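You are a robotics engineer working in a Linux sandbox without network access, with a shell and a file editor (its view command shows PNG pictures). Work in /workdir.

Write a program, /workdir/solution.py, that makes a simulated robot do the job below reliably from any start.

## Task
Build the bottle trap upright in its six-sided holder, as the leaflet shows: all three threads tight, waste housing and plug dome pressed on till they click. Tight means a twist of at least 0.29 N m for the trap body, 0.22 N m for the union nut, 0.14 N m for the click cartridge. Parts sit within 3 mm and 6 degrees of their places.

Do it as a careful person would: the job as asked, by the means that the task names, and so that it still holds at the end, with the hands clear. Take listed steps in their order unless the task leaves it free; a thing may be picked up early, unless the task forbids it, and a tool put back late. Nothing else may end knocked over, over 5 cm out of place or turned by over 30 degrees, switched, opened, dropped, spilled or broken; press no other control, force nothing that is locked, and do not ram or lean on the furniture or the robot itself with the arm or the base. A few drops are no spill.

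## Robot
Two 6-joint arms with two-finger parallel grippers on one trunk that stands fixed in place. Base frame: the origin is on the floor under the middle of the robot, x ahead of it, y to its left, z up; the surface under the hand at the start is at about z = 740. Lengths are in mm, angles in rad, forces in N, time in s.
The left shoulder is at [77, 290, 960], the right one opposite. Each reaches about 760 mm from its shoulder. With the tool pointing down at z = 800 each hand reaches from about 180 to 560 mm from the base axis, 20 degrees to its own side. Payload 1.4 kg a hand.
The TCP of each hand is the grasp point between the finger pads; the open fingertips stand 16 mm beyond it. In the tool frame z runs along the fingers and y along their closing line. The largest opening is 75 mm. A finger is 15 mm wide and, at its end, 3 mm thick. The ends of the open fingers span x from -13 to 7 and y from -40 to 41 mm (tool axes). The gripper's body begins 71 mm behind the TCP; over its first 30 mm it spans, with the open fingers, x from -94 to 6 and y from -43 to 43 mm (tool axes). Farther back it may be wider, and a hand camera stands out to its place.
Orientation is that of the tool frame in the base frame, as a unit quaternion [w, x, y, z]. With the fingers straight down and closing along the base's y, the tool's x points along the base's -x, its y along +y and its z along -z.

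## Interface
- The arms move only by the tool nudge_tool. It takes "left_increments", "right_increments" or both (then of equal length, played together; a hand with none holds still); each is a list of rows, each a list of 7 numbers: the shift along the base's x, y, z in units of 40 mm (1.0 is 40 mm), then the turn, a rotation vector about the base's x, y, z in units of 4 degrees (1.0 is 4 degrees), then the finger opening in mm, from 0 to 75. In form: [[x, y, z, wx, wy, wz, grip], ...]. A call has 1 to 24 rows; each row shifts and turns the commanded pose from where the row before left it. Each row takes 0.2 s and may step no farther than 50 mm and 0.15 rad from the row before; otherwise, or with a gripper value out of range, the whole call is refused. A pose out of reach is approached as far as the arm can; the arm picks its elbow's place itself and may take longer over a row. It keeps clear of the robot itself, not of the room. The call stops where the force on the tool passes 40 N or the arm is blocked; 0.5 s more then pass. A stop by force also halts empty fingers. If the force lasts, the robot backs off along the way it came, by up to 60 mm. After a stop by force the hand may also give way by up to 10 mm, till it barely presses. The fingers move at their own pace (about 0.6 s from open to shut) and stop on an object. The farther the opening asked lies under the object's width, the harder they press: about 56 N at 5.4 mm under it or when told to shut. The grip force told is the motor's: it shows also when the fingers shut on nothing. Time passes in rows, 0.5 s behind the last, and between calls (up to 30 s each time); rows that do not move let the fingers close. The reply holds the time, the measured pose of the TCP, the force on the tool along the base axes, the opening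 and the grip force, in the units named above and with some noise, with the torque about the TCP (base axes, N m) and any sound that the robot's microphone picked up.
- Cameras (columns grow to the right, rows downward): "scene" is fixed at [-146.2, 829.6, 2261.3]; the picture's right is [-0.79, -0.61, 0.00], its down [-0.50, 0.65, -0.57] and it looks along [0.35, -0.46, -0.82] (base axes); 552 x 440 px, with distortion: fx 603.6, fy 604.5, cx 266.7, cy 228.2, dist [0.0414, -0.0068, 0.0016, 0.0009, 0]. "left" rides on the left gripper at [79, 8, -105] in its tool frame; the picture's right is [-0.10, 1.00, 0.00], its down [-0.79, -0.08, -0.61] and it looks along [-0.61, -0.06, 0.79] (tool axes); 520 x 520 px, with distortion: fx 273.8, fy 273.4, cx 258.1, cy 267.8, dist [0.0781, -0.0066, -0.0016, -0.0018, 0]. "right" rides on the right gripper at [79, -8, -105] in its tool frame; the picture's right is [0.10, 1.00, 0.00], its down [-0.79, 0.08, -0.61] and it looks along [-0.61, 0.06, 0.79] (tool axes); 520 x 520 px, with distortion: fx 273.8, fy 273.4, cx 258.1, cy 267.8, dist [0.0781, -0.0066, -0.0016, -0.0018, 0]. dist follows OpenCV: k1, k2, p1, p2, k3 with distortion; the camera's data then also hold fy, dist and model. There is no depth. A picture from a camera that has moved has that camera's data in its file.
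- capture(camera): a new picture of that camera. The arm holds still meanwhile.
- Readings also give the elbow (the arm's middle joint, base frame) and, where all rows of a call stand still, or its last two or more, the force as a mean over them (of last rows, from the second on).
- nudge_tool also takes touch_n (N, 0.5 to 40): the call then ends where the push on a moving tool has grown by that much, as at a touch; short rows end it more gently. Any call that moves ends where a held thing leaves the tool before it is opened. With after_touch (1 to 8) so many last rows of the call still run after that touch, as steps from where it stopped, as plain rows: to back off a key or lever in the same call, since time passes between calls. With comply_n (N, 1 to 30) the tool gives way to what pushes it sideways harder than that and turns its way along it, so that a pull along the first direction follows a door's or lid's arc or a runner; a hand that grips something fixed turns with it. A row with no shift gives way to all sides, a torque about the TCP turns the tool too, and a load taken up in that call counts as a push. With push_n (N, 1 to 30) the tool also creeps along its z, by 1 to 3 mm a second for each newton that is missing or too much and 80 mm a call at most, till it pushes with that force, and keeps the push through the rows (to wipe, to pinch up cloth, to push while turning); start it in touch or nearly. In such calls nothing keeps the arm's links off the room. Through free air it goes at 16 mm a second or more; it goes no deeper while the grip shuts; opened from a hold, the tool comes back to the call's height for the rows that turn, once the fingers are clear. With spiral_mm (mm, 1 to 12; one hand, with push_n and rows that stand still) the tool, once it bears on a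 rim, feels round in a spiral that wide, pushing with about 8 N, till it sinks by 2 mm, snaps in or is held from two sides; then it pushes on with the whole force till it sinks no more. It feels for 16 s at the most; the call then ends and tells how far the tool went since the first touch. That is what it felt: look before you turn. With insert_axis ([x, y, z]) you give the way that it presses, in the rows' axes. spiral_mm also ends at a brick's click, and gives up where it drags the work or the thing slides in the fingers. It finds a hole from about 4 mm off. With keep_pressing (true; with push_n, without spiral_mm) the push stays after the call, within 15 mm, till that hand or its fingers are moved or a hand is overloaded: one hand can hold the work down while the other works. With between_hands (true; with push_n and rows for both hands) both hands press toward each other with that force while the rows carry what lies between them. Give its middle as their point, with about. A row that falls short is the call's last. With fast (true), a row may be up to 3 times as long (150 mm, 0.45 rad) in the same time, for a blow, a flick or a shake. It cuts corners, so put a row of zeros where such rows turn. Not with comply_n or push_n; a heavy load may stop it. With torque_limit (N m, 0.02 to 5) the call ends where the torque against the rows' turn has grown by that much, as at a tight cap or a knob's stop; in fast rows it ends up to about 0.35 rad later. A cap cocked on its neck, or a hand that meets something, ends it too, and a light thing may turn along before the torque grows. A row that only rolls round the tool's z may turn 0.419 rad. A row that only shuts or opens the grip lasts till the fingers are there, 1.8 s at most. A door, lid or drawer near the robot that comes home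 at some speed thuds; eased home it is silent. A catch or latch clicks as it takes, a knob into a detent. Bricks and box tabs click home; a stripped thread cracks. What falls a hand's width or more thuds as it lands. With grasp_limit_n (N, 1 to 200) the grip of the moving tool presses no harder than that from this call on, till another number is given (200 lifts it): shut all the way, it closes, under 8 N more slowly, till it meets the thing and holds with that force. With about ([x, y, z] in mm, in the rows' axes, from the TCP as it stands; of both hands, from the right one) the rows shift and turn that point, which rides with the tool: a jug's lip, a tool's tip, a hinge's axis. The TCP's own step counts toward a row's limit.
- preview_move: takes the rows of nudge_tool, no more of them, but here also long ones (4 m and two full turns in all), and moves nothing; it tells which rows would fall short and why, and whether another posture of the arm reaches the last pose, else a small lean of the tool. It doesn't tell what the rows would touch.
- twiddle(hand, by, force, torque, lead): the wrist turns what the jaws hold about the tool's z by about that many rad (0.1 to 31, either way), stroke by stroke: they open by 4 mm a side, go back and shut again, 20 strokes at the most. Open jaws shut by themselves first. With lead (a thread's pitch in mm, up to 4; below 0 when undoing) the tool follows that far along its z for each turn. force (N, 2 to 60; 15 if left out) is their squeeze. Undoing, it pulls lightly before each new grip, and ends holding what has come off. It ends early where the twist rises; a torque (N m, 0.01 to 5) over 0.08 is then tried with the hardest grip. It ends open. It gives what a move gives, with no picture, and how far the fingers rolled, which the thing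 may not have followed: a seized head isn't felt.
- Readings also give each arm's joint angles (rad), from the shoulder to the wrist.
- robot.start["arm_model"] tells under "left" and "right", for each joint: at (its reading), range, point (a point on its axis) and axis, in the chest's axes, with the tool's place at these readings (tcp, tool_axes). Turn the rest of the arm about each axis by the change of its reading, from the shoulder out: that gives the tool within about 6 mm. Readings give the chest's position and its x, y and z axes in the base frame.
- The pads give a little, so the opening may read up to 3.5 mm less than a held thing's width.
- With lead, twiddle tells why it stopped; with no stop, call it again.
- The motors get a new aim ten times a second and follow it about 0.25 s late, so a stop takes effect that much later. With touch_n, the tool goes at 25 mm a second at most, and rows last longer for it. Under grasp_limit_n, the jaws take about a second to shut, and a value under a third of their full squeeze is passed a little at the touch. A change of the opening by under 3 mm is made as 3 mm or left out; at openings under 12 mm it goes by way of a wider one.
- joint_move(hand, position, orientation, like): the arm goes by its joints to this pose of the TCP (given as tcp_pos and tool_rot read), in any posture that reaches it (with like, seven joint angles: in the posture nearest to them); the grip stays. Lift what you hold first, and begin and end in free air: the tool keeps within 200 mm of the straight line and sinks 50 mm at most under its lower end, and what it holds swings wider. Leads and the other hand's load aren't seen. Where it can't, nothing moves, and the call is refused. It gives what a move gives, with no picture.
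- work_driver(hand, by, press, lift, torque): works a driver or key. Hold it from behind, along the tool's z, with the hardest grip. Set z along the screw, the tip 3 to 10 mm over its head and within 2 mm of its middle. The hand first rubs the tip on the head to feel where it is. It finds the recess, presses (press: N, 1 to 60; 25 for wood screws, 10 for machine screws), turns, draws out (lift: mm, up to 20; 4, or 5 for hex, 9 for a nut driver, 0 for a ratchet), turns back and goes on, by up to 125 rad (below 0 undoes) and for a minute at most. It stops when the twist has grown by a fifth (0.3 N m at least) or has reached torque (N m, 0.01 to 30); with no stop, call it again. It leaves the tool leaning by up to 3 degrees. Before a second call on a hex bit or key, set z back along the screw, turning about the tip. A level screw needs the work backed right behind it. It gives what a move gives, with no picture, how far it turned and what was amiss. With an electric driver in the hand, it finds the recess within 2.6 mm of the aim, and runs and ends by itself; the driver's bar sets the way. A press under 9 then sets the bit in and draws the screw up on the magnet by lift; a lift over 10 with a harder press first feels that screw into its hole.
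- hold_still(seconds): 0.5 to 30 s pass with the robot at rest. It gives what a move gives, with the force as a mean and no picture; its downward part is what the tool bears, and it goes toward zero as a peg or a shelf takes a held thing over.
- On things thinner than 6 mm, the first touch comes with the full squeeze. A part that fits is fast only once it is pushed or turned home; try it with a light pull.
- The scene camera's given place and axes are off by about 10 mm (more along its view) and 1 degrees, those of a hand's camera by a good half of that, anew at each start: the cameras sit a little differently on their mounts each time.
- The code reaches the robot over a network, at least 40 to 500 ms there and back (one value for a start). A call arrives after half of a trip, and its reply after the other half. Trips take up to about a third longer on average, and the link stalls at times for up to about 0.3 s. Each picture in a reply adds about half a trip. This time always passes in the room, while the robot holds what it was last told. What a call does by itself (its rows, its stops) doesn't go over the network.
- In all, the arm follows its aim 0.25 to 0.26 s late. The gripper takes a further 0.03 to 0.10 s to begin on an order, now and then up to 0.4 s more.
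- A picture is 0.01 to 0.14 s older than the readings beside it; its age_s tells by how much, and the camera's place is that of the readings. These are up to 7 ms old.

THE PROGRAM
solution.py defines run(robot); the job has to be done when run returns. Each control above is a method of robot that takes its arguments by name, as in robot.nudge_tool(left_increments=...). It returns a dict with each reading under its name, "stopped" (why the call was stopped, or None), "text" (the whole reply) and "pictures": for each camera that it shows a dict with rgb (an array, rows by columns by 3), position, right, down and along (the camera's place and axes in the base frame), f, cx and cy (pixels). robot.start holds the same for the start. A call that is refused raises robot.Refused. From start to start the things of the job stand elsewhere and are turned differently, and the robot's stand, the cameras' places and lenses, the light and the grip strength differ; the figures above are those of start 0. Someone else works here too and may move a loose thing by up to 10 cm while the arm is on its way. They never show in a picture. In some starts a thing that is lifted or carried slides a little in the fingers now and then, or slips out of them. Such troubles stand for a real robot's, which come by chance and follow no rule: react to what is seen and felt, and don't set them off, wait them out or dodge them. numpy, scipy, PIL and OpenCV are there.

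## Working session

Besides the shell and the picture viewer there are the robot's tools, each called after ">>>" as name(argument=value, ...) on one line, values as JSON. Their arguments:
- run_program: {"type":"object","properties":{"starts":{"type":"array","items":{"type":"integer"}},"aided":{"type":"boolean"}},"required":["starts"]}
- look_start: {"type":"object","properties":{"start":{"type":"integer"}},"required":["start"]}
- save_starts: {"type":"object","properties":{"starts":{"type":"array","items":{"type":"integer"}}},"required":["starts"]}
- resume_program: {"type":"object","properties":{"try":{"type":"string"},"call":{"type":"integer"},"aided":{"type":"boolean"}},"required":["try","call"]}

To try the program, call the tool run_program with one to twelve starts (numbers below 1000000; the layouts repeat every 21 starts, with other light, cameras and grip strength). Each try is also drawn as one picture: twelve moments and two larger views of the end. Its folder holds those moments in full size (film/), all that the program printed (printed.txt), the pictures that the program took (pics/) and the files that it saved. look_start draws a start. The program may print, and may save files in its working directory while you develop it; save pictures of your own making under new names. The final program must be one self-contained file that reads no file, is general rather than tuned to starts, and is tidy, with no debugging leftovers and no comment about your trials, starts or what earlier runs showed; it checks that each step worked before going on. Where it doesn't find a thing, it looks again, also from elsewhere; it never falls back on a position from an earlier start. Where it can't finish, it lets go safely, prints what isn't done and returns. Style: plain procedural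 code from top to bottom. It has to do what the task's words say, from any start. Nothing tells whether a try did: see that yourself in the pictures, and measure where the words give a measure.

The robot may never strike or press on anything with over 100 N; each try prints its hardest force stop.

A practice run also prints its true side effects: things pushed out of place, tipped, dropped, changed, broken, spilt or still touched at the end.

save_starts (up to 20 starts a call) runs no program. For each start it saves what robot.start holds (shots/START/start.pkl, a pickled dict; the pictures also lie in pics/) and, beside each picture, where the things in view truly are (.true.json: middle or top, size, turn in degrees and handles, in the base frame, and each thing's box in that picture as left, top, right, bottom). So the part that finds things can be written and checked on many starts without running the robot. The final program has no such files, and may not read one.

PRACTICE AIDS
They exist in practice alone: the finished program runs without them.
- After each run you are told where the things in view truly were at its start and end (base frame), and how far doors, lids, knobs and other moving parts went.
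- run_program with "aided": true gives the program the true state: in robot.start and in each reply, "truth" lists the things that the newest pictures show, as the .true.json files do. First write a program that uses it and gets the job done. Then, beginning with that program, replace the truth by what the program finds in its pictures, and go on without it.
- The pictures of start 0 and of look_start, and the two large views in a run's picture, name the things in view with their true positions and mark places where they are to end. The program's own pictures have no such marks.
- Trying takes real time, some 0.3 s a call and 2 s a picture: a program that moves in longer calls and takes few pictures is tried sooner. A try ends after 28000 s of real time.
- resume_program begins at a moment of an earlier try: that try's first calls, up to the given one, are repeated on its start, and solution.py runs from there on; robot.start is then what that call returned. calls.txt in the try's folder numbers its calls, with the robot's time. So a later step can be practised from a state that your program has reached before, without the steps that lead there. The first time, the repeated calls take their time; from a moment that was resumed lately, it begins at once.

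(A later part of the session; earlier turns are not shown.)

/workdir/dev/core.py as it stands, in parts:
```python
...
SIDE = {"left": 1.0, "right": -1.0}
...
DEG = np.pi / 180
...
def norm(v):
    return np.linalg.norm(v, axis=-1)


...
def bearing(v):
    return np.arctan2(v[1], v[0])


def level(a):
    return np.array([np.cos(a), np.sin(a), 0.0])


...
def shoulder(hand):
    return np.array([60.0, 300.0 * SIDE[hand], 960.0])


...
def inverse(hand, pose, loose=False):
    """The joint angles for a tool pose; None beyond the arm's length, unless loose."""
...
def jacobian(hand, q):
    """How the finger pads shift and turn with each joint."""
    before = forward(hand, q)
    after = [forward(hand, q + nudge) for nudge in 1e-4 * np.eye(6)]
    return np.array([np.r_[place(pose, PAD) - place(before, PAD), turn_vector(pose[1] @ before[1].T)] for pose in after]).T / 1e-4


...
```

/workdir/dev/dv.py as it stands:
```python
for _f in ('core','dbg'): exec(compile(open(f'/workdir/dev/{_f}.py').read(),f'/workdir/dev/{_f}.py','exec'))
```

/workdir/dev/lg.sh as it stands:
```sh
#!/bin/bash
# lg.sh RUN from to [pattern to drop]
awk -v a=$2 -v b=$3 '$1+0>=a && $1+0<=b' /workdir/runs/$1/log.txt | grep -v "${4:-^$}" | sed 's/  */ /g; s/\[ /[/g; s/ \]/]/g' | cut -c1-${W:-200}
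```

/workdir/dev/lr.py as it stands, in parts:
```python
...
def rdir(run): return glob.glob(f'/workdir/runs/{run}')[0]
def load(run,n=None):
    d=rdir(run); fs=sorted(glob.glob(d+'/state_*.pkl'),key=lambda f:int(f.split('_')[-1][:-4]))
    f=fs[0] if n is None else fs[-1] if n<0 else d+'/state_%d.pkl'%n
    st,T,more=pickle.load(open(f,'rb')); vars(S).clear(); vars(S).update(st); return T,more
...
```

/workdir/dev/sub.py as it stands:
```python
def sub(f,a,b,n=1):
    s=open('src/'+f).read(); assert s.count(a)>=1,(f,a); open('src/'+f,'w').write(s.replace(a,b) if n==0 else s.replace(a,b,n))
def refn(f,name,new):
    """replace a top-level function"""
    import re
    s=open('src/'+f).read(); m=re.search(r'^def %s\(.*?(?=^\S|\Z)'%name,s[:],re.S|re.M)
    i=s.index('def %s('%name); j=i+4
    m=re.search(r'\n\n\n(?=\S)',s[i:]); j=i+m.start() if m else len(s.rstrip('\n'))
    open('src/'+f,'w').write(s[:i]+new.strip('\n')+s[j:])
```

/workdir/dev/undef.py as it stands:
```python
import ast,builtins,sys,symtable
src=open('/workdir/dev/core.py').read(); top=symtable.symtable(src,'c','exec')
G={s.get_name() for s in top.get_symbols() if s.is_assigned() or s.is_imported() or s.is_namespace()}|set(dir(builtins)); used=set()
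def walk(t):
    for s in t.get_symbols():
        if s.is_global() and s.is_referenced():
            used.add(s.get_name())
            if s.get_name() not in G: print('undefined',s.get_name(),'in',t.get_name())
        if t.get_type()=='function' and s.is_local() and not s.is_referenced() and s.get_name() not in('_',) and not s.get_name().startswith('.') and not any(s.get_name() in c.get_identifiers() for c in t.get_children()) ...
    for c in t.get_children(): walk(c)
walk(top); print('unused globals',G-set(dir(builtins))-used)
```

>>> run_program(starts=[21,23,24,26,33,37], aided=true)

```text
start 21: the program ran to its end; ended at 1742 s after 1153 calls; force stops 0; side effects: none; picture: runs/046_start21/film.png
truly, at the start (base frame, mm): trap cup middle [625.0, -140.0, 769.0], turned -100.0 degrees; cup seal middle [465.0, -167.0, 756.0], turned -90.0 degrees; dip tube middle [521.0, 242.0, 790.0], turned -168.0 degrees; cone washer middle [465.0, -246.0, 758.0], turned -94.0 degrees; basin gasket middle [527.0, -456.0, 744.0], turned 50.0 degrees; waste strainer middle [648.0, -352.0, 751.0], turned -124.0 degrees; trap body middle [323.0, 280.0, 766.0], turned -175.0 degrees; union nut middle [422.0, -81.0, 752.0], turned -147.0 degrees; waste housing middle [505.0, 324.0, 764.0], turned 59.0 degrees; click cartridge middle [747.0, -283.0, 751.0], turned 42.0 degrees; plug dome middle [298.0, -276.0, 751.0], turned -166.0 degrees
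truly, at the end (base frame, mm): trap cup middle [520.0, 0.0, 777.0], turned 89.0 degrees; dip tube middle [520.0, -1.0, 874.0], turned 150.0 degrees; basin gasket middle [520.0, -1.0, 956.0], turned 86.0 degrees; waste strainer middle [519.0, -1.0, 952.0], turned -82.0 degrees; trap body middle [527.0, 5.0, 832.0], turned 35.0 degrees; union nut middle [520.0, 0.0, 868.0], turned -146.0 degrees; waste housing middle [520.0, -1.0, 933.0], turned 21.0 degrees; click cartridge middle [520.0, -1.0, 955.0], turned 24.0 degrees; plug dome middle [520.0, -1.0, 987.0], turned -139.0 degrees
the cup slipped out of the fingers

start 23: the program ran to its end; ended at 349 s after 254 calls; force stops 0; side effects: none; picture: runs/046_start23/film.png
truly, at the start (base frame, mm): trap cup middle [345.0, 480.0, 769.0], turned 66.0 degrees; cup seal middle [460.0, -67.0, 756.0], turned -90.0 degrees; dip tube middle [500.0, 250.0, 790.0], turned -41.0 degrees; cone washer middle [465.0, -135.0, 758.0], turned -90.0 degrees; basin gasket middle [271.0, -179.0, 744.0], turned 97.0 degrees; trap body middle [365.0, 134.0, 766.0], turned -43.0 degrees; union nut middle [499.0, 351.0, 752.0], turned 89.0 degrees; waste housing middle [709.0, 383.0, 764.0], turned -10.0 degrees; click cartridge middle [545.0, -31.0, 751.0], turned -23.0 degrees; plug dome middle [347.0, -50.0, 751.0], turned -135.0 degrees
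truly, at the end (base frame, mm): trap cup middle [520.0, 100.0, 777.0], turned 31.0 degrees; cup seal middle [520.0, 100.0, 799.0], turned -25.0 degrees; dip tube middle [500.0, 250.0, 790.0], turned -41.0 degrees; cone washer middle [465.0, -135.0, 758.0], turned -90.0 degrees; basin gasket middle [271.0, -179.0, 744.0], turned 97.0 degrees; waste strainer middle [773.0, -229.0, 751.0], turned -117.0 degrees; trap body middle [365.0, 134.0, 766.0], turned -43.0 degrees; waste housing middle [709.0, 383.0, 764.0], turned -10.0 degrees; click cartridge middle [545.0, -31.0, 751.0], turned -23.0 degrees; plug dome middle [347.0, -50.0, 751.0], turned -135.0 degrees; leaflet middle [734.0, 60.0, 873.0], turned -96.0 degrees
Stopped: the seal doesn't sit in its place. Not done: body, tube, washer, nut, housing, gasket, strainer, cartridge, dome

start 24: the program ran to its end; ended at 1608 s after 1176 calls; force stops 0; side effects: none; picture: runs/046_start24/film.png
truly, at the start (base frame, mm): trap cup middle [386.0, -95.0, 769.0], turned 112.0 degrees; cup seal middle [356.0, -299.0, 756.0], turned -138.0 degrees; dip tube middle [588.0, -27.0, 790.0], turned 158.0 degrees; cone washer middle [304.0, -354.0, 758.0], turned -135.0 degrees; basin gasket middle [626.0, -97.0, 744.0], turned -161.0 degrees; waste strainer middle [438.0, -432.0, 751.0], turned 71.0 degrees; trap body middle [686.0, -160.0, 766.0], turned -142.0 degrees; union nut middle [402.0, -204.0, 752.0], turned -18.0 degrees; waste housing middle [711.0, -22.0, 764.0], turned 124.0 degrees; click cartridge middle [501.0, -279.0, 759.0], turned -12.0 degrees; plug dome middle [382.0, -580.0, 751.0], turned 154.0 degrees
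truly, at the end (base frame, mm): trap cup middle [509.0, -226.0, 777.0], turned 102.0 degrees; dip tube middle [508.0, -226.0, 874.0], turned 130.0 degrees; basin gasket middle [508.0, -226.0, 956.0], turned -161.0 degrees; waste strainer middle [508.0, -226.0, 952.0], turned 90.0 degrees; trap body middle [511.0, -218.0, 832.0], turned 77.0 degrees; union nut middle [509.0, -226.0, 868.0], turned -28.0 degrees; waste housing middle [508.0, -226.0, 933.0], turned 42.0 degrees; click cartridge middle [508.0, -226.0, 955.0], turned 110.0 degrees; plug dome middle [508.0, -226.0, 987.0], turned -151.0 degrees

start 26: the program ran to its end; ended at 553 s after 335 calls; force stops 0; side effects: none; picture: runs/046_start26/film.png
truly, at the start (base frame, mm): trap cup middle [475.0, -46.0, 769.0], turned -173.0 degrees; cup seal middle [465.0, -467.0, 756.0], turned -90.0 degrees; dip tube middle [613.0, 56.0, 790.0], turned 111.0 degrees; cone washer middle [461.0, -548.0, 758.0], turned -91.0 degrees; basin gasket middle [496.0, -399.0, 744.0], turned -138.0 degrees; waste strainer middle [606.0, -340.0, 751.0], turned -37.0 degrees; trap body middle [349.0, -246.0, 766.0], turned -126.0 degrees; union nut middle [368.0, -114.0, 752.0], turned -121.0 degrees; waste housing middle [614.0, -137.0, 764.0], turned -87.0 degrees; click cartridge middle [352.0, -328.0, 751.0], turned 168.0 degrees
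truly, at the end (base frame, mm): trap cup middle [520.0, -299.0, 777.0], turned 150.0 degrees; cup seal middle [520.0, -300.0, 801.0], turned -3.0 degrees; dip tube middle [613.0, 56.0, 790.0], turned 111.0 degrees; cone washer middle [461.0, -548.0, 758.0], turned -91.0 degrees; basin gasket middle [496.0, -399.0, 744.0], turned -138.0 degrees; waste strainer middle [259.0, 40.0, 751.0], turned 23.0 degrees; trap body middle [349.0, -246.0, 766.0], turned -126.0 degrees; union nut middle [368.0, -114.0, 752.0], turned -121.0 degrees; waste housing middle [614.0, -137.0, 764.0], turned -87.0 degrees; click cartridge middle [352.0, -328.0, 751.0], turned 168.0 degrees; plug dome middle [599.0, -479.0, 751.0], turned 100.0 degrees; leaflet middle [809.0, -279.0, 873.0], turned -104.0 degrees
Stopped: the seal doesn't sit in its place. Not done: body, tube, washer, nut, housing, gasket, strainer, cartridge, dome

start 33: the program ran to its end; ended at 1612 s after 929 calls; force stops 0; side effects: none; picture: runs/046_start33/film.png
truly, at the start (base frame, mm): trap cup middle [748.0, 271.0, 769.0], turned 23.0 degrees; cup seal middle [466.0, -161.0, 756.0], turned -91.0 degrees; dip tube middle [535.0, 270.0, 790.0], turned 67.0 degrees; cone washer middle [462.0, -244.0, 758.0], turned -90.0 degrees; basin gasket middle [364.0, -317.0, 744.0], turned -48.0 degrees; waste strainer middle [386.0, 41.0, 751.0], turned -151.0 degrees; trap body middle [340.0, 181.0, 766.0], turned -10.0 degrees; union nut middle [637.0, 61.0, 752.0], turned 164.0 degrees; waste housing middle [409.0, 378.0, 764.0], turned 4.0 degrees; click cartridge middle [389.0, -304.0, 759.0], turned -93.0 degrees; plug dome middle [576.0, -172.0, 751.0], turned -43.0 degrees
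truly, at the end (base frame, mm): trap cup middle [520.0, 1.0, 777.0], turned -30.0 degrees; cup seal middle [519.0, 1.0, 794.0], turned -153.0 degrees; dip tube middle [520.0, 1.0, 874.0], turned 30.0 degrees; basin gasket middle [520.0, 1.0, 956.0], turned 22.0 degrees; waste strainer middle [520.0, 1.0, 952.0], turned -167.0 degrees; trap body middle [528.0, 5.0, 832.0], turned 33.0 degrees; union nut middle [520.0, 1.0, 868.0], turned 160.0 degrees; waste housing middle [520.0, 1.0, 932.0], turned -46.0 degrees; click cartridge middle [520.0, 1.0, 955.0], turned -167.0 degrees; plug dome middle [520.0, 1.0, 987.0], turned -25.0 degrees

start 37: the program ran to its end; ended at 213 s after 119 calls; force stops 0; side effects: none; picture: runs/046_start37/film.png
truly, at the start (base frame, mm): trap cup middle [665.0, 25.0, 769.0], turned -127.0 degrees; cup seal middle [352.0, -305.0, 756.0], turned -135.0 degrees; dip tube middle [467.0, -5.0, 790.0], turned 70.0 degrees; cone washer middle [305.0, -353.0, 758.0], turned -134.0 degrees; basin gasket middle [531.0, -613.0, 744.0], turned -116.0 degrees; waste strainer middle [101.0, -471.0, 751.0], turned 129.0 degrees; trap body middle [475.0, -131.0, 766.0], turned 95.0 degrees; union nut middle [650.0, -86.0, 752.0], turned 148.0 degrees; waste housing middle [659.0, -201.0, 764.0], turned -102.0 degrees; click cartridge middle [434.0, -478.0, 751.0], turned 21.0 degrees; plug dome middle [448.0, -371.0, 751.0], turned 103.0 degrees
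truly, at the end (base frame, mm): trap cup middle [665.0, 25.0, 769.0], turned -127.0 degrees; cup seal middle [352.0, -305.0, 756.0], turned -135.0 degrees; dip tube middle [467.0, -5.0, 790.0], turned 70.0 degrees; cone washer middle [305.0, -353.0, 758.0], turned -134.0 degrees; basin gasket middle [531.0, -613.0, 744.0], turned -116.0 degrees; waste strainer middle [101.0, -471.0, 751.0], turned 129.0 degrees; trap body middle [475.0, -131.0, 766.0], turned 95.0 degrees; union nut middle [650.0, -86.0, 752.0], turned 148.0 degrees; waste housing middle [659.0, -201.0, 764.0], turned -102.0 degrees; click cartridge middle [434.0, -478.0, 751.0], turned 21.0 degrees; plug dome middle [448.0, -371.0, 751.0], turned 103.0 degrees
Stopped: not found: strainer. Not done: cup, seal, body, tube, washer, nut, housing, gasket, strainer, cartridge, dome
```

```bash
cd /workdir/dev
for s in 23 26; do a=$(grep "put_in seal" ../runs/046_start$s/log.txt | awk '{print $1}'); echo "--- $s"; W=150 ./lg.sh 046_start$s $((a-1)) 9999 'direct\|take \|see cup\|reg l\|=====\|SEAT' | sed 's/T\[seal .* tilt/tilt/' | head -48; done
```

```text
--- 23
 159 held seal 0.91/115 [-1.1 -0.6 -0.5] [-0.2 -0.3 0.1] gap 4.8 tilt 0 z [806.0, 810.0]]
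 159 taken True gap 4.8
 162 watch right [489. -63. 895.]
 164 reg r [-3. -1.1 1.9] 0.64/246
 164 see seal 0.83(0.68)/181 moved [-1.7 0.3 1.1] at [-3.3 0.2 87.2] lean [0.3 0.2] tilt 0 z [827.0, 832.0]]
 168 reg r [-3. -1.3 2.] 0.64/217
 168 see seal 0.84(0.75)/185 moved [-0.2 -0.4 0.1] at [0.1 -0.9 74.6] lean [-0. 0.2] tilt 1 z [815.0, 819.0]]
 175 reg r [-2.9 -1.9 2.2] 0.61/202
 175 see seal 0.85(0.78)/187 moved [-0.4 -1.6 0.1] at [-0.1 -2. 68.7] lean [0.1 0.2] tilt 0 z [809.0, 813.0]]
 182 reg r [-2.7 -1.7 2.1] 0.62/204
 182 see seal 0.84(0.76)/189 moved [-0.1 -0.9 -0.1] at [-0.3 -2.1 68.4] lean [-0. 0.6] tilt 1 z [808.0, 813.0]]
 185 reg r [-2.7 -1. 1.5] 0.59/201
 185 see seal 0.83(0.72)/191 moved [-0.2 -0.6 -0.1] at [0.2 -2.1 68.7] lean [0.1 0.4] tilt 0 z [809.0, 813.0]]
 188 reg r [-2.6 -1.5 1.9] 0.60/202
 188 see seal 0.85(0.77)/188 moved [-0.1 -0.3 -0.1] at [-0.2 -2.2 68.4] lean [0. 0.5] tilt 1 z [808.0, 813.0]]
 191 reg r [-2.6 -0.3 1.] 0.53/207
 191 see seal 0.84(0.74)/189 moved [0.3 0.4 -0.3] at [1.3 -0.3 69.8] lean [-0.1 0.2] tilt 1 z [810.0, 815.0]]
 194 reg r [-2.4 0.7 0.4] 0.52/221
 194 see seal 0.81(0.67)/188 moved [0.5 0.1 0.3] at [2. -0.1 69.7] lean [0.1 -0.] tilt 0 z [811.0, 815.0]]
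 197 reg r [-2.6 0. 0.9] 0.56/205
 197 see seal 0.84(0.73)/188 moved [-0.5 -0.6 -0.] at [1.4 -0.5 69.4] lean [-0.1 0.2] tilt 1 z [810.0, 815.0]]
 200 reg r [-2.4 0.8 0.3] 0.54/223
 200 see seal 0.80(0.67)/191 moved [-0.8 -1.1 -0.6] at [1. -0.9 69.3] lean [0. 0.6] tilt 1 z [810.0, 815.0]]
 204 reg r [-2.3 -0.6 1.2] 0.67/224
 204 see seal 0.81(0.79)/156 moved [-0.2 -0. 4.7] at [-0.2 -0. 58.7] lean [3.9 -10.1] tilt 10 z [790.0, 808.0]]
 204 NUDGE seal [0.36 -0.93 0.]
 216 see seal 0.67(0.67)/74 moved [-0.2 -0.1 6.6] at [-0.2 -0.1 60.6] lean [-0.3 -12.5] tilt 10 z [790.0, 808.0]]
 216 NUDGE seal [-0.02 -1. 0.]
 230 see seal 0.74(0.74)/76 moved [0. 0.1 6.6] at [0. 0.1 60.6] lean [-0. -12.3] tilt 10 z [790.0, 808.0]]
 230 NUDGE seal [-0. -1. 0.]
 241 see seal 0.75(0.75)/76 moved [0.1 0.1 6.6] at [0.1 0.1 60.6] lean [0.1 -12.4] tilt 10 z [790.0, 808.0]]
 241 NUDGE seal [0.01 -1. 0.]
 254 END t349 cpu74 T[cup [520.0, 100.0] yaw 31.0 tilt 0 z [748.0, 806.0]] tilt 10 z [790.0, 808.0]]
--- 26
 224 held seal 0.78/104 [0.2 -0.1 0.4] [-0.4 -0.4 0.1] gap 4.9 tilt 0 z [807.0, 812.0]]
 224 taken True gap 4.9
 228 watch left [483. -210. 852.]
 230 reg r [-0. -0.2 0.4] 0.75/241
 230 see seal 0.65(0.56)/197 moved [-2.3 -0.7 2.5] at [-2.4 -0.4 88.7] lean [0.3 0.5] tilt 1 z [827.0, 833.0]]
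 239 reg r [0.2 -0.4 0.1] 0.72/211
 239 see seal 0.70(0.62)/195 moved [0.3 -0.1 -1.] at [0.2 0.1 74.5] lean [0.2 -0.7] tilt 1 z [814.0, 819.0]]
 244 reg r [0. -1.1 0.4] 0.70/220
 244 see seal 0.64(0.48)/198 moved [0.7 -0.4 -0.2] at [0.6 -0.3 68.3] lean [0.1 -0.3] tilt 1 z [808.0, 813.0]]
 248 reg r [-0. -1.4 -0.3] 0.68/219
 248 see seal 0.63(0.46)/212 moved [-0.4 -0.2 -1.] at [-0.6 -0.3 67.3] lean [0.5 0.8] tilt 1 z [808.0, 813.0]]
 251 reg r [-0.1 0.5 -0.4] 0.70/221
 251 see seal 0.72(0.65)/199 moved [-0.3 1.3 0.4] at [-0.5 1.4 69.7] lean [0.4 -0.1] tilt 0 z [810.0, 814.0]]
 255 reg r [0.2 1.1 -0.3] 0.71/221
 255 see seal 0.68(0.57)/198 moved [0.5 0.7 0.1] at [0. 1. 68.9] lean [0.1 -0.3] tilt 0 z [810.0, 814.0]]
 264 reg r [-0.2 -0.4 -0.1] 0.70/221
 264 see seal 0.63(0.48)/213 moved [0.2 -1.2 -0.7] at [-0.6 -0.8 67.2] lean [-0.1 0.6] tilt 1 z [808.0, 813.0]]
 272 reg r [-0. -0.3 -0.3] 0.74/221
 272 see seal 0.69(0.61)/200 moved [-0.4 -0. 0.5] at [-0.8 0.3 69.] lean [0.2 -0.3] tilt 0 z [809.0, 814.0]]
 277 reg r [-0.1 -0.6 -0.3] 0.73/220
 277 see seal 0.71(0.64)/199 moved [-0. -0.4 -0.] at [-0.6 0.1 68.8] lean [-0.1 -0.4] tilt 0 z [809.0, 813.0]]
 281 reg r [0. -1.5 0.1] 0.72/221
 281 see seal 0.69(0.60)/200 moved [0. -0.6 0.2] at [-0.3 -0.7 69.] lean [0.1 -0.2] tilt 0 z [809.0, 814.0]]
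 285 reg r [0.1 -1.3 -0.6] 0.78/218
 285 see seal 0.51(0.33)/136 moved [-0. -0.6 8.] at [-0. -0.6 62.] lean [-6.6 -11.8] tilt 8 z [794.0, 809.0]]
 285 NUDGE seal [-0.49 -0.87 0.]
 289 reg r [0.3 -1.8 0.5] 0.72/179
 291 reg r [-0. -0.9 0.7] 0.65/205
 298 reg r [-0.5 -2.1 -0.] 0.72/182
 298 see seal 0.59(0.59)/78 moved [0.7 -1.3 7.9] at [0.7 -1.3 61.9] lean [-10.8 -7.] tilt 8 z [794.0, 809.0]]
 298 NUDGE seal [-0.84 -0.54 0.]
 300 reg r [-0.2 -2. 0.9] 0.64/176
 302 reg r [-0.2 -0. 0.5] 0.57/182
 312 reg r [-0.6 -2. 0.2] 0.65/166
 312 see seal 0.54(0.54)/76 moved [0.4 -0.4 6.6] at [0.4 -0.4 60.6] lean [-5.8 -10.7] tilt 8 z [794.0, 809.0]]
 312 NUDGE seal [-0.48 -0.88 0.]
 314 reg r [-0.6 -0.9 0.4] 0.70/179
 316 reg r [-0.4 -0.4 0.7] 0.65/173
 322 reg r [-0.3 -2.1 -0.7] 0.73/183
 322 see seal 0.52(0.52)/78 moved [0.2 -0.7 7.2] at [0.2 -0.7 61.2] lean [-6.2 -10.6] tilt 8 z [794.0, 809.0]]
 322 NUDGE seal [-0.51 -0.86 0.]
 324 reg r [-0.2 -1.5 0.4] 0.70/179
 326 reg r [-0.3 -0.3 1.] 0.62/172
 335 END t553 cpu88 T[cup [520.0, -299.0] yaw 150.0 tilt 0 z [748.0, 806.0]] tilt 8 z [794.0, 809.0]]
```

```bash
cd /workdir/dev; python3 - <<'E'
import cv2,glob,numpy as np
ims=[]
for run,ks in (('046_start23',(199,200,203,204,216,254)),('046_start26',(280,281,284,285,298,335))):
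    for k in ks:
        f=f'/workdir/runs/{run}/s{k:04d}.jpg'
        im=cv2.imread(f); ims.append(cv2.resize(im,(300,300)) if im is not None else np.zeros((300,300,3),np.uint8))
cv2.imwrite('a.png',np.vstack([np.hstack(ims[:6]),np.hstack(ims[6:])]))
E
for s in 21 24 33; do a=$(grep "put_in seal" ../runs/046_start$s/log.txt | awk '{print $1}'); b=$(grep "build_in body" ../runs/046_start$s/log.txt | awk '{print $1}'); echo "--- $s"; W=150 ./lg.sh 046_start$s $a $b 'direct\|take \|see cup\|reg \|=====\|SEAT' | sed 's/T\[seal .* tilt/tilt/' | tail -5; done
```

```text
--- 21
 241 see seal 0.56(0.56)/72 moved [0.2 -0.6 5.9] at [0.2 -0.6 59.9] lean [-0.5 -14.1] tilt 14 z [788.0, 813.0]]
 241 NUDGE seal [-0.04 -1. 0.]
 252 see seal 0.58(0.58)/74 moved [-0.1 -0.6 5.5] at [-0.1 -0.6 59.5] lean [-0.2 -14.] tilt 14 z [788.0, 813.0]]
 252 NUDGE seal [-0.01 -1. 0.]
 266 see seal 0.48(0.48)/72 moved [0.6 0.3 0.5] at [0.6 0.3 54.5] lean [0.6 -0.] tilt 14 z [788.0, 813.0]]
--- 24
 230 see seal 0.80(0.71)/168 moved [0.4 -1.5 0.4] at [0.6 -1.5 69.2] lean [0. -0.2] tilt 0 z [810.0, 814.0]]
 233 see seal 0.80(0.72)/168 moved [-0.5 -0.8 0.1] at [0.2 -1.2 69.3] lean [0. 0.1] tilt 1 z [810.0, 814.0]]
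 236 see seal 0.79(0.72)/171 moved [-0.4 -0.5 -0.2] at [-0.3 -0.5 69.1] lean [0. 0.] tilt 1 z [810.0, 814.0]]
 240 see seal 0.85(0.81)/152 moved [0.3 -0.6 -0.2] at [0.3 -0.6 53.8] lean [0.3 -0.2] tilt 0 z [792.0, 796.0]]
 240 move body 0.16 [423. -68. 770.]
--- 33
 237 see seal 0.46(0.37)/130 moved [-0.1 -0.3 7.8] at [-0.1 -0.3 61.8] lean [-1. -13.6] tilt 8 z [794.0, 810.0]]
 237 NUDGE seal [-0.07 -1. 0.]
 249 see seal 0.48(0.48)/76 moved [-0.8 0.2 7.2] at [-0.8 0.2 61.2] lean [-12.6 1.] tilt 8 z [794.0, 810.0]]
 249 NUDGE seal [-1. 0.08 0.]
 262 see seal 0.50(0.50)/72 moved [1. -0.1 -0.1] at [1. -0.1 53.9] lean [-0.3 0.6] tilt 8 z [794.0, 810.0]][ WARN:0@0.029] global loadsave.cpp:275 findDecoder imread_('/workdir/runs/046_start23/s0254.jpg'): can't open/read file: check file path/integrity
[ WARN:0@0.038] global loadsave.cpp:275 findDecoder imread_('/workdir/runs/046_start26/s0335.jpg'): can't open/read file: check file path/integrity
```

View /workdir/dev/a.png

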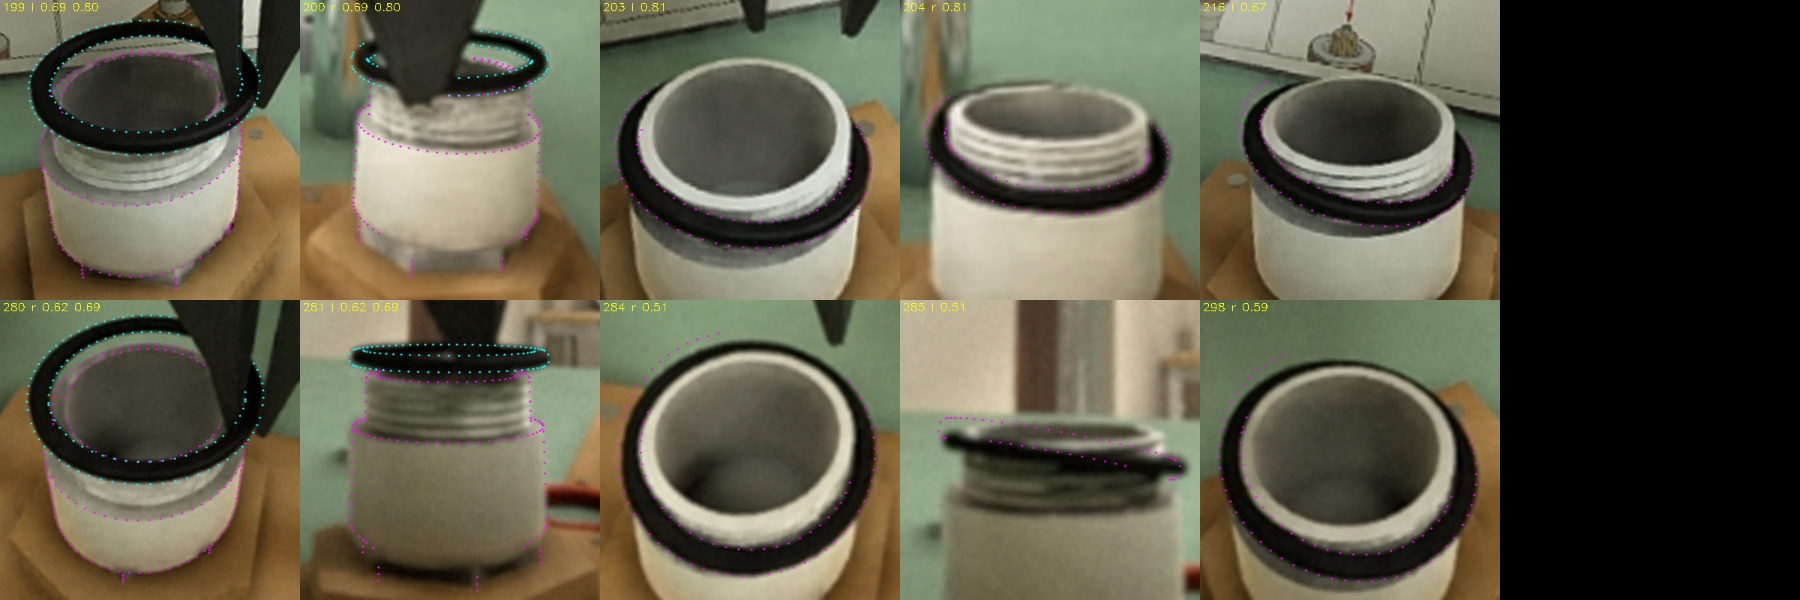

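```bash
cd /workdir/dev; export OMP_NUM_THREADS=1; cat > t13.py <<'E'
exec(open('lr.py').read())
np.set_printoptions(suppress=True,linewidth=200,precision=2)
rows=[];Y=[]
for st in (21,23,24,26,33):
    T,m=load('046_start%d'%st); R=pickle.load(open(rdir('046_start%d'%st)+'/rec.pkl','rb'))
    hist={h:[] for h in SIDE}; last={}
    PL=[0.05,0.1,0.2]
    state={h:{p:None for p in PL} for h in SIDE}
    for e in R:
        if e[0]=='n':
            for h in SIDE:
                q=inverse(h,e[2][h],True); qc=inverse(h,e[3][h],True); hist[h].append((q,qc,e[4][h]))
                for p in PL:
                    L=state[h][p]; state[h][p]=q.copy() if L is None else np.clip(L,q-p*DEG,q+p*DEG)
        else:
            _,n,h,s,sup,read=e
            if sup<0.5: continue
            q,qc,ft=hist[h][-1]
            J=jacobian(h,q)[:3]
            feats=dict(lag=J*(qc-q),sg=J*np.tanh((qc-q)/(0.03*DEG))*0.1*DEG,**{'b%g'%p:J*(state[h][p]-q) for p in PL})
            if h in last and n-last[h][0]<12 and 0.3<norm(read[0]-last[h][3])<12:
                a=tool_y=level(bearing(read[0]-shoulder(h))+np.pi/2)
                Y.append((s-last[h][1])@a); rows.append({k:a@(v-last[h][2][k]) for k,v in feats.items()}); rows[-1]['st']=st; rows[-1]['dq']=a@J*(q-last[h][4])
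            last[h]=n,s,feats,read[0],q
Y=np.array(Y); print(len(Y),Y.std())
for k in ('lag','sg','b0.05','b0.1','b0.2','dq'):
    X=np.array([r[k] for r in rows])[:,[0,4]]; c=np.linalg.lstsq(X,Y,rcond=None)[0]; print(k,c,(Y-X@c).std().round(2),X.std(0))
X=np.array([np.r_[r['b0.1'][[0,4]],r['sg'][[0,4]]] for r in rows]); c=np.linalg.lstsq(X,Y,rcond=None)[0]; print(c,(Y-X@c).std())
E
python3 t13.py
```

```text
99 0.8665815214740022
lag [-0.18 -0.27] 0.85 [0.69 0.79]
sg [ 0.04 -0.14] 0.86 [0.53 0.27]
b0.05 [ 1.12 -0.65] 0.65 [0.47 0.17]
b0.1 [ 0.84 -0.07] 0.59 [0.74 0.3 ]
b0.2 [ 0.45 -0.12] 0.63 [1.23 0.51]
dq [-0.22  0.  ] 0.74 [1.98 2.54]
[ 0.84 -0.11 -0.1  -0.03] 0.5929423562553828
```

```bash
cd /workdir/dev; for s in 21 24 33; do echo "--- $s"; grep -h "=====\|FIND\|found again\|taken False\|!!\|screwed\|pressed\|lowered\|SEAT\|strokes\|END" ../runs/046_start$s/log.txt | sed 's/  */ /g; s/ at \[.*//; s/===== //; s/ t[0-9]* cpu[0-9]*//; s/T\[.*//' | grep -v "put_in\|check_seat" | cut -c1-110 | tr '\n' ';'; echo; done
```

```text
--- 21
 88 build_in cup; 101 !! stopped in row 3 (right hand): the held thing left the tool; the commanded pose is now the measured on; 103 FIND AGAIN cup [514. -6. 831.] ; 109 found again [ 587. -123. 765.] [-0.79 0.61 0.01] ; 109 shift_part cup; 149 lowered 10.0 of 14.0; 187 lowered 15.0 of 13.0; 192 SEAT cup 0.64 [ 1.1 -0.4 -1.8] [ 2. -0.4]; 192 build_in seal; 230 SEAT seal 0.76 [ 0.3 -0.5 5.8] [ -2.2 -14.2]; 241 SEAT seal 0.56 [ 0.2 -0.6 5.9] [ -0.5 -14.1]; 252 SEAT seal 0.58 [-0.1 -0.6 5.5] [ -0.2 -14. ]; 266 SEAT seal 0.48 [0.6 0.3 0.5] [ 0.6 -0. ]; 266 build_in body; 309 lowered 8.3 of 6.0; 314 SEAT body 0.60 [0.6 0.2 5.2] [0.8 0.1]; 314 tighten body; 316 strokes [ 45. 93. -27.]; 359 screwed body 736; 360 SEAT body 0.67 [ 1.1 0.7 -1.5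] [1. 0.2]; 360 build_in tube; 408 lowered 46.9 of 46.0; 413 SEAT tube 0.50 [ 1.4 0.5 -0.4] [ 1. -0.2]; 413 build_in washer; 466 lowered 54.4 of 55.0; 471 SEAT washer 0.67 [ 0.4 0.3 -0.1] [ 1.5 -0.1]; 471 build_in nut; 534 lowered 64.0 of 64.0; 539 SEAT nut 0.64 [0.5 0.3 5.5] [1.4 0.5]; 539 tighten nut; 540 strokes [ 45. 93. -27.]; 595 screwed nut 737; 596 SEAT nut 0.75 [-0.1 -0.6 -0. ] [1. 0.4]; 596 build_in housing; 649 lowered 16.8 of 17.0; 658 !! None heard: snap; 665 pressed True; 670 SEAT housing 0.59 [ 0.3 0.8 -0.6] [0.9 0. ]; 670 build_in gasket; 728 SEAT gasket 0.49 [-0.3 1.1 2.5] [2.7 4.3]; 741 SEAT gasket 0.61 [-0. -0.4 -1.1] [ 1.9 -0.9]; 741 build_in strainer; 745 FIND AGAIN strainer [ 649. -351. 748.] ; 752 found again [ 553. -381. 737.] [0. 0. 1.] ; 752 taken False gap 74.7; 790 lowered 8.7 of 6.0; 795 SEAT strainer 0.48 [ 2.6 1.4 -2.2] [0.7 0.2]; 795 build_in cartridge; 795 shift_part cartridge; 819 lowered 9.6 of 14.0; 863 lowered 21.7 of 34.0; 879 lowered 22.3 of 34.0; 907 lowered 22.2 of 34.0; 932 lowered 21.6 of 34.0; 956 lowered 35.4 of 34.0; 961 SEAT cartridge 0.70 [ 0.5 -0. 4.3] [0.3 0.2]; 961 tighten cartridge; 970 strokes [ 60. 88. -22.];1080 screwed cartridge 1484;1084 SEAT cartridge 0.49 [ 0.5 0.1 -3. ] [ 0.2 -0. ];1084 build_in dome;1131 lowered 7.9 of 9.0;1139 !! None heard: snap;1146 pressed True;1151 SEAT dome 0.47 [ 1. -0.1 -0.3] [ 0.2 -0.5];1153 END ;
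--- 24
 71 !! None right hand out of reach, approached as far as the arm can: row 12 (row 12: the arm would meet the ; 72 !! None right hand out of reach, approached as far as the arm can: row 1 (row 1: the arm would meet the ro; 82 !! None right hand out of reach, approached as far as the arm can: row 9 (row 9: the arm would meet the ro; 87 build_in cup; 87 shift_part cartridge; 116 lowered 7.8 of 14.0; 158 lowered 14.7 of 13.0; 163 SEAT cup 0.80 [ 0.3 -0.2 -1.4] [0.3 0. ]; 163 build_in seal; 240 SEAT seal 0.85 [ 0.3 -0.6 -0.2] [ 0.3 -0.2]; 240 build_in body; 240 shift_part body; 272 lowered 10.5 of 14.0; 309 lowered 6.9 of 6.0; 314 SEAT body 0.71 [0.7 0.2 4.9] [0.4 0.3]; 314 tighten body; 316 strokes [ 22. 69. -51.]; 363 screwed body 734; 364 SEAT body 0.80 [ 0.1 0.2 -0.8] [ 0.2 -0. ]; 364 build_in tube; 420 lowered 46.3 of 46.0; 425 SEAT tube 0.64 [0.9 0.2 0.2] [0.5 0.1]; 425 build_in washer; 431 !! None right hand out of reach, approached as far as the arm can: row 2 (row 2: the arm would meet the r; 432 !! None right hand out of reach, approached as far as the arm can: row 1 (row 1: the arm would meet the r; 433 !! None right hand out of reach, approached as far as the arm can: row 1 (row 1: the arm would meet the r; 434 !! None right hand out of reach, approached as far as the arm can: row 1 (row 1: the arm would meet the r; 435 !! None right hand out of reach, approached as far as the arm can: row 1 (row 1: the arm would meet the r; 436 !! None right hand out of reach, approached as far as the arm can: row 1 (row 1: the arm would meet the r; 437 !! None right hand out of reach, approached as far as the arm can: row 1 (row 1: the arm would meet the r; 439 !! None right hand out of reach, approached as far as the arm can: row 1 (row 1: the arm would meet the r; 440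 !! None right hand out of reach, approached as far as the arm can: row 1 (row 1: the arm would meet the r; 441 !! None right hand out of reach, approached as far as the arm can: row 1 (row 1: the arm would meet the r; 442 !! None right hand out of reach, approached as far as the arm can: row 1 (row 1: the arm would meet the r; 443 !! None right hand out of reach, approached as far as the arm can: row 1 (row 1: the arm would meet the r; 444 !! None right hand out of reach, approached as far as the arm can: row 1 (row 1: the arm would meet the r; 448 taken False gap 59.1; 452 !! None right hand out of reach, approached as far as the arm can: row 2 (row 2: the arm would meet the r; 453 !! None right hand out of reach, approached as far as the arm can: row 1 (row 1: the arm would meet the r; 454 !! None right hand out of reach, approached as far as the arm can: row 1 (row 1: the arm would meet the r; 455 !! None right hand out of reach, approached as far as the arm can: row 1 (row 1: the arm would meet the r; 456 !! None right hand out of reach, approached as far as the arm can: row 1 (row 1: the arm would meet the r; 457 !! None right hand out of reach, approached as far as the arm can: row 1 (row 1: the arm would meet the r; 458 !! None right hand out of reach, approached as far as the arm can: row 1 (row 1: the arm would meet the r; 460 !! None right hand out of reach, approached as far as the arm can: row 1 (row 1: the arm would meet the r; 461 !! None right hand out of reach, approached as far as the arm can: row 1 (row 1: the arm would meet the r; 462 !! None right hand out of reach, approached as far as the arm can: row 1 (row 1: the arm would meet the r; 463 !! None right hand out of reach, approached as far as the arm can: row 1 (row 1: the arm would meet the r; 464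 !! None right hand out of reach, approached as far as the arm can: row 1 (row 1: the arm would meet the r; 465 !! None right hand out of reach, approached as far as the arm can: row 1 (row 1: the arm would meet the r; 469 taken False gap 59.1; 473 !! None right hand out of reach, approached as far as the arm can: row 2 (row 2: the arm would meet the r; 474 !! None right hand out of reach, approached as far as the arm can: row 1 (row 1: the arm would meet the r; 475 !! None right hand out of reach, approached as far as the arm can: row 1 (row 1: the arm would meet the r; 476 !! None right hand out of reach, approached as far as the arm can: row 1 (row 1: the arm would meet the r; 477 !! None right hand out of reach, approached as far as the arm can: row 1 (row 1: the arm would meet the r; 478 !! None right hand out of reach, approached as far as the arm can: row 1 (row 1: the arm would meet the r; 479 !! None right hand out of reach, approached as far as the arm can: row 1 (row 1: the arm would meet the r; 481 !! None right hand out of reach, approached as far as the arm can: row 1 (row 1: the arm would meet the r; 482 !! None right hand out of reach, approached as far as the arm can: row 1 (row 1: the arm would meet the r; 483 !! None right hand out of reach, approached as far as the arm can: row 1 (row 1: the arm would meet the r; 484 !! None right hand out of reach, approached as far as the arm can: row 1 (row 1: the arm would meet the r; 485 !! None right hand out of reach, approached as far as the arm can: row 1 (row 1: the arm would meet the r; 486 !! None right hand out of reach, approached as far as the arm can: row 1 (row 1: the arm would meet the r; 490 taken False gap 59.1; 494 !! None right hand out of reach, approached as far as the arm can: row 2 (row 2: the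 arm would meet the r; 495 !! None right hand out of reach, approached as far as the arm can: row 1 (row 1: the arm would meet the r; 496 !! None right hand out of reach, approached as far as the arm can: row 1 (row 1: the arm would meet the r; 497 !! None right hand out of reach, approached as far as the arm can: row 1 (row 1: the arm would meet the r; 498 !! None right hand out of reach, approached as far as the arm can: row 1 (row 1: the arm would meet the r; 499 !! None right hand out of reach, approached as far as the arm can: row 1 (row 1: the arm would meet the r; 500 !! None right hand out of reach, approached as far as the arm can: row 1 (row 1: the arm would meet the r; 502 !! None right hand out of reach, approached as far as the arm can: row 1 (row 1: the arm would meet the r; 503 !! None right hand out of reach, approached as far as the arm can: row 1 (row 1: the arm would meet the r; 504 !! None right hand out of reach, approached as far as the arm can: row 1 (row 1: the arm would meet the r; 505 !! None right hand out of reach, approached as far as the arm can: row 1 (row 1: the arm would meet the r; 506 !! None right hand out of reach, approached as far as the arm can: row 1 (row 1: the arm would meet the r; 507 !! None right hand out of reach, approached as far as the arm can: row 1 (row 1: the arm would meet the r; 511 taken False gap 59.3; 515 !! None right hand out of reach, approached as far as the arm can: row 2 (row 2: the arm would meet the r; 516 !! None right hand out of reach, approached as far as the arm can: row 1 (row 1: the arm would meet the r; 517 !! None right hand out of reach, approached as far as the arm can: row 1 (row 1: the arm would meet the r; 518 !! None right hand out of reach, approached as far as the arm can: row 1 (row 1: the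 arm would meet the r; 519 !! None right hand out of reach, approached as far as the arm can: row 1 (row 1: the arm would meet the r; 520 !! None right hand out of reach, approached as far as the arm can: row 1 (row 1: the arm would meet the r; 521 !! None right hand out of reach, approached as far as the arm can: row 1 (row 1: the arm would meet the r; 523 !! None right hand out of reach, approached as far as the arm can: row 1 (row 1: the arm would meet the r; 524 !! None right hand out of reach, approached as far as the arm can: row 1 (row 1: the arm would meet the r; 525 !! None right hand out of reach, approached as far as the arm can: row 1 (row 1: the arm would meet the r; 526 !! None right hand out of reach, approached as far as the arm can: row 1 (row 1: the arm would meet the r; 527 !! None right hand out of reach, approached as far as the arm can: row 1 (row 1: the arm would meet the r; 528 !! None right hand out of reach, approached as far as the arm can: row 1 (row 1: the arm would meet the r; 532 taken False gap 59.3; 536 !! None right hand out of reach, approached as far as the arm can: row 2 (row 2: the arm would meet the r; 537 !! None right hand out of reach, approached as far as the arm can: row 1 (row 1: the arm would meet the r; 538 !! None right hand out of reach, approached as far as the arm can: row 1 (row 1: the arm would meet the r; 539 !! None right hand out of reach, approached as far as the arm can: row 1 (row 1: the arm would meet the r; 540 !! None right hand out of reach, approached as far as the arm can: row 1 (row 1: the arm would meet the r; 541 !! None right hand out of reach, approached as far as the arm can: row 1 (row 1: the arm would meet the r; 542 !! None right hand out of reach, approached as far as the arm can: row 1 (row 1: the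 arm would meet the r; 544 !! None right hand out of reach, approached as far as the arm can: row 1 (row 1: the arm would meet the r; 545 !! None right hand out of reach, approached as far as the arm can: row 1 (row 1: the arm would meet the r; 546 !! None right hand out of reach, approached as far as the arm can: row 1 (row 1: the arm would meet the r; 547 !! None right hand out of reach, approached as far as the arm can: row 1 (row 1: the arm would meet the r; 548 !! None right hand out of reach, approached as far as the arm can: row 1 (row 1: the arm would meet the r; 549 !! None right hand out of reach, approached as far as the arm can: row 1 (row 1: the arm would meet the r; 553 taken False gap 59.3; 557 !! None right hand out of reach, approached as far as the arm can: row 2 (row 2: the arm would meet the r; 558 !! None right hand out of reach, approached as far as the arm can: row 1 (row 1: the arm would meet the r; 567 !! None right hand out of reach, approached as far as the arm can: row 1 (row 1: the arm would meet the r; 568 !! None right hand out of reach, approached as far as the arm can: row 1 (row 1: the arm would meet the r; 601 lowered 56.7 of 55.0; 606 SEAT washer 0.72 [ 0.7 0.2 -0.1] [ 0.4 -0.4]; 606 build_in nut; 658 lowered 63.9 of 64.0; 663 SEAT nut 0.73 [ 0.1 -0.1 5.9] [ 0.3 -0.2]; 663 tighten nut; 665 strokes [ 22. 67. -53.]; 718 screwed nut 735; 719 SEAT nut 0.72 [-0.4 -0.5 0.1] [0.6 0.7]; 719 build_in housing; 719 shift_part housing; 757 lowered 11.8 of 14.0; 802 lowered 17.5 of 17.0; 811 !! None heard: snap; 818 pressed True; 823 SEAT housing 0.70 [-0.1 0.2 -0.1] [0.1 0.1]; 823 build_in gasket; 866 SEAT gasket 0.81 [-0.4 0.3 -0.2] [ 0.6 -0.9]; 866 build_in strainer; 903 lowered 11.3 of 6.0; 908 SEAT strainer 0.69 [0.2 0.2 0.4] [ 0.1 -0.3]; 908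 build_in cartridge; 955 lowered 34.2 of 34.0; 960 SEAT cartridge 0.81 [0.1 0.2 4.1] [0.1 0.1]; 960 tighten cartridge; 976 strokes [ 37. 69. -51.];1064 screwed cartridge 1450;1068 SEAT cartridge 0.63 [ 0.4 0.9 -1.3] [1.2 0.6];1068 build_in dome;1101 lowered 2.3 of 9.0;1120 lowered 1.5 of 9.0;1137 lowered 1.7 of 9.0;1152 lowered 8.9 of 9.0;1161 !! None heard: snap;1168 pressed True;1173 SEAT dome 0.62 [0.3 0.2 0.4] [-0. -0.];1176 END ;
--- 33
 85 build_in cup; 85 shift_part cartridge; 111 lowered 10.8 of 14.0; 157 lowered 6.0 of 13.0; 182 lowered 14.7 of 13.0; 187 SEAT cup 0.54 [ 0.5 -0.3 -1.6] [1.1 1.3]; 187 build_in seal; 237 SEAT seal 0.46 [-0.1 -0.3 7.8] [ -1. -13.6]; 249 SEAT seal 0.48 [-0.8 0.2 7.2] [-12.6 1. ]; 262 SEAT seal 0.50 [ 1. -0.1 -0.1] [-0.3 0.6]; 262 build_in body; 296 lowered 5.6 of 6.0; 301 SEAT body 0.58 [1.6 0.4 4.3] [0.7 0. ]; 301 tighten body; 302 strokes [ 45. 93. -27.]; 346 screwed body 738; 347 SEAT body 0.63 [ 1.2 -0.6 -0.1] [0.7 0.2]; 347 build_in tube; 388 lowered 47.7 of 46.0; 393 SEAT tube 0.57 [ 1.3 -0.1 -0.7] [-0.1 0.4]; 393 build_in washer; 434 lowered 55.4 of 55.0; 439 SEAT washer 0.71 [ 0.7 0.3 -0.3] [ 0.9 -0.5]; 439 build_in nut; 491 lowered 64.2 of 64.0; 496 SEAT nut 0.69 [0.2 0.2 5.8] [ 0.9 -0.1]; 496 tighten nut; 497 strokes [ 45. 93. -27.]; 546 screwed nut 733; 547 SEAT nut 0.73 [ 0.3 0.1 -0.5] [0.5 0.8]; 547 build_in housing; 585 lowered 16.7 of 17.0; 593 !! None heard: snap; 600 pressed True; 605 SEAT housing 0.56 [ 1.9 -0.5 -0.8] [0.5 0.4]; 605 build_in gasket; 666 SEAT gasket 0.62 [-1.1 -1.2 -0.2] [ 1.1 -0.8]; 666 build_in strainer; 706 lowered 8.0 of 6.0; 711 SEAT strainer 0.59 [-1.3 0.2 0.2] [ 0.6 -0.2]; 711 build_in cartridge; 752 lowered 34.2 of 34.0; 757 SEAT cartridge 0.63 [1.6 1.1 4. ] [0.5 0.4]; 757 tighten cartridge;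 767 strokes [ 60. 88. -22.]; 856 screwed cartridge 1464; 860 SEAT cartridge 0.61 [ 0.8 1.1 -1.4] [1.1 1.2]; 860 build_in dome; 905 lowered 7.1 of 9.0; 915 !! None heard: snap; 922 pressed True; 927 SEAT dome 0.56 [0.7 0. 0.1] [0.2 0.1]; 929 END ;
```

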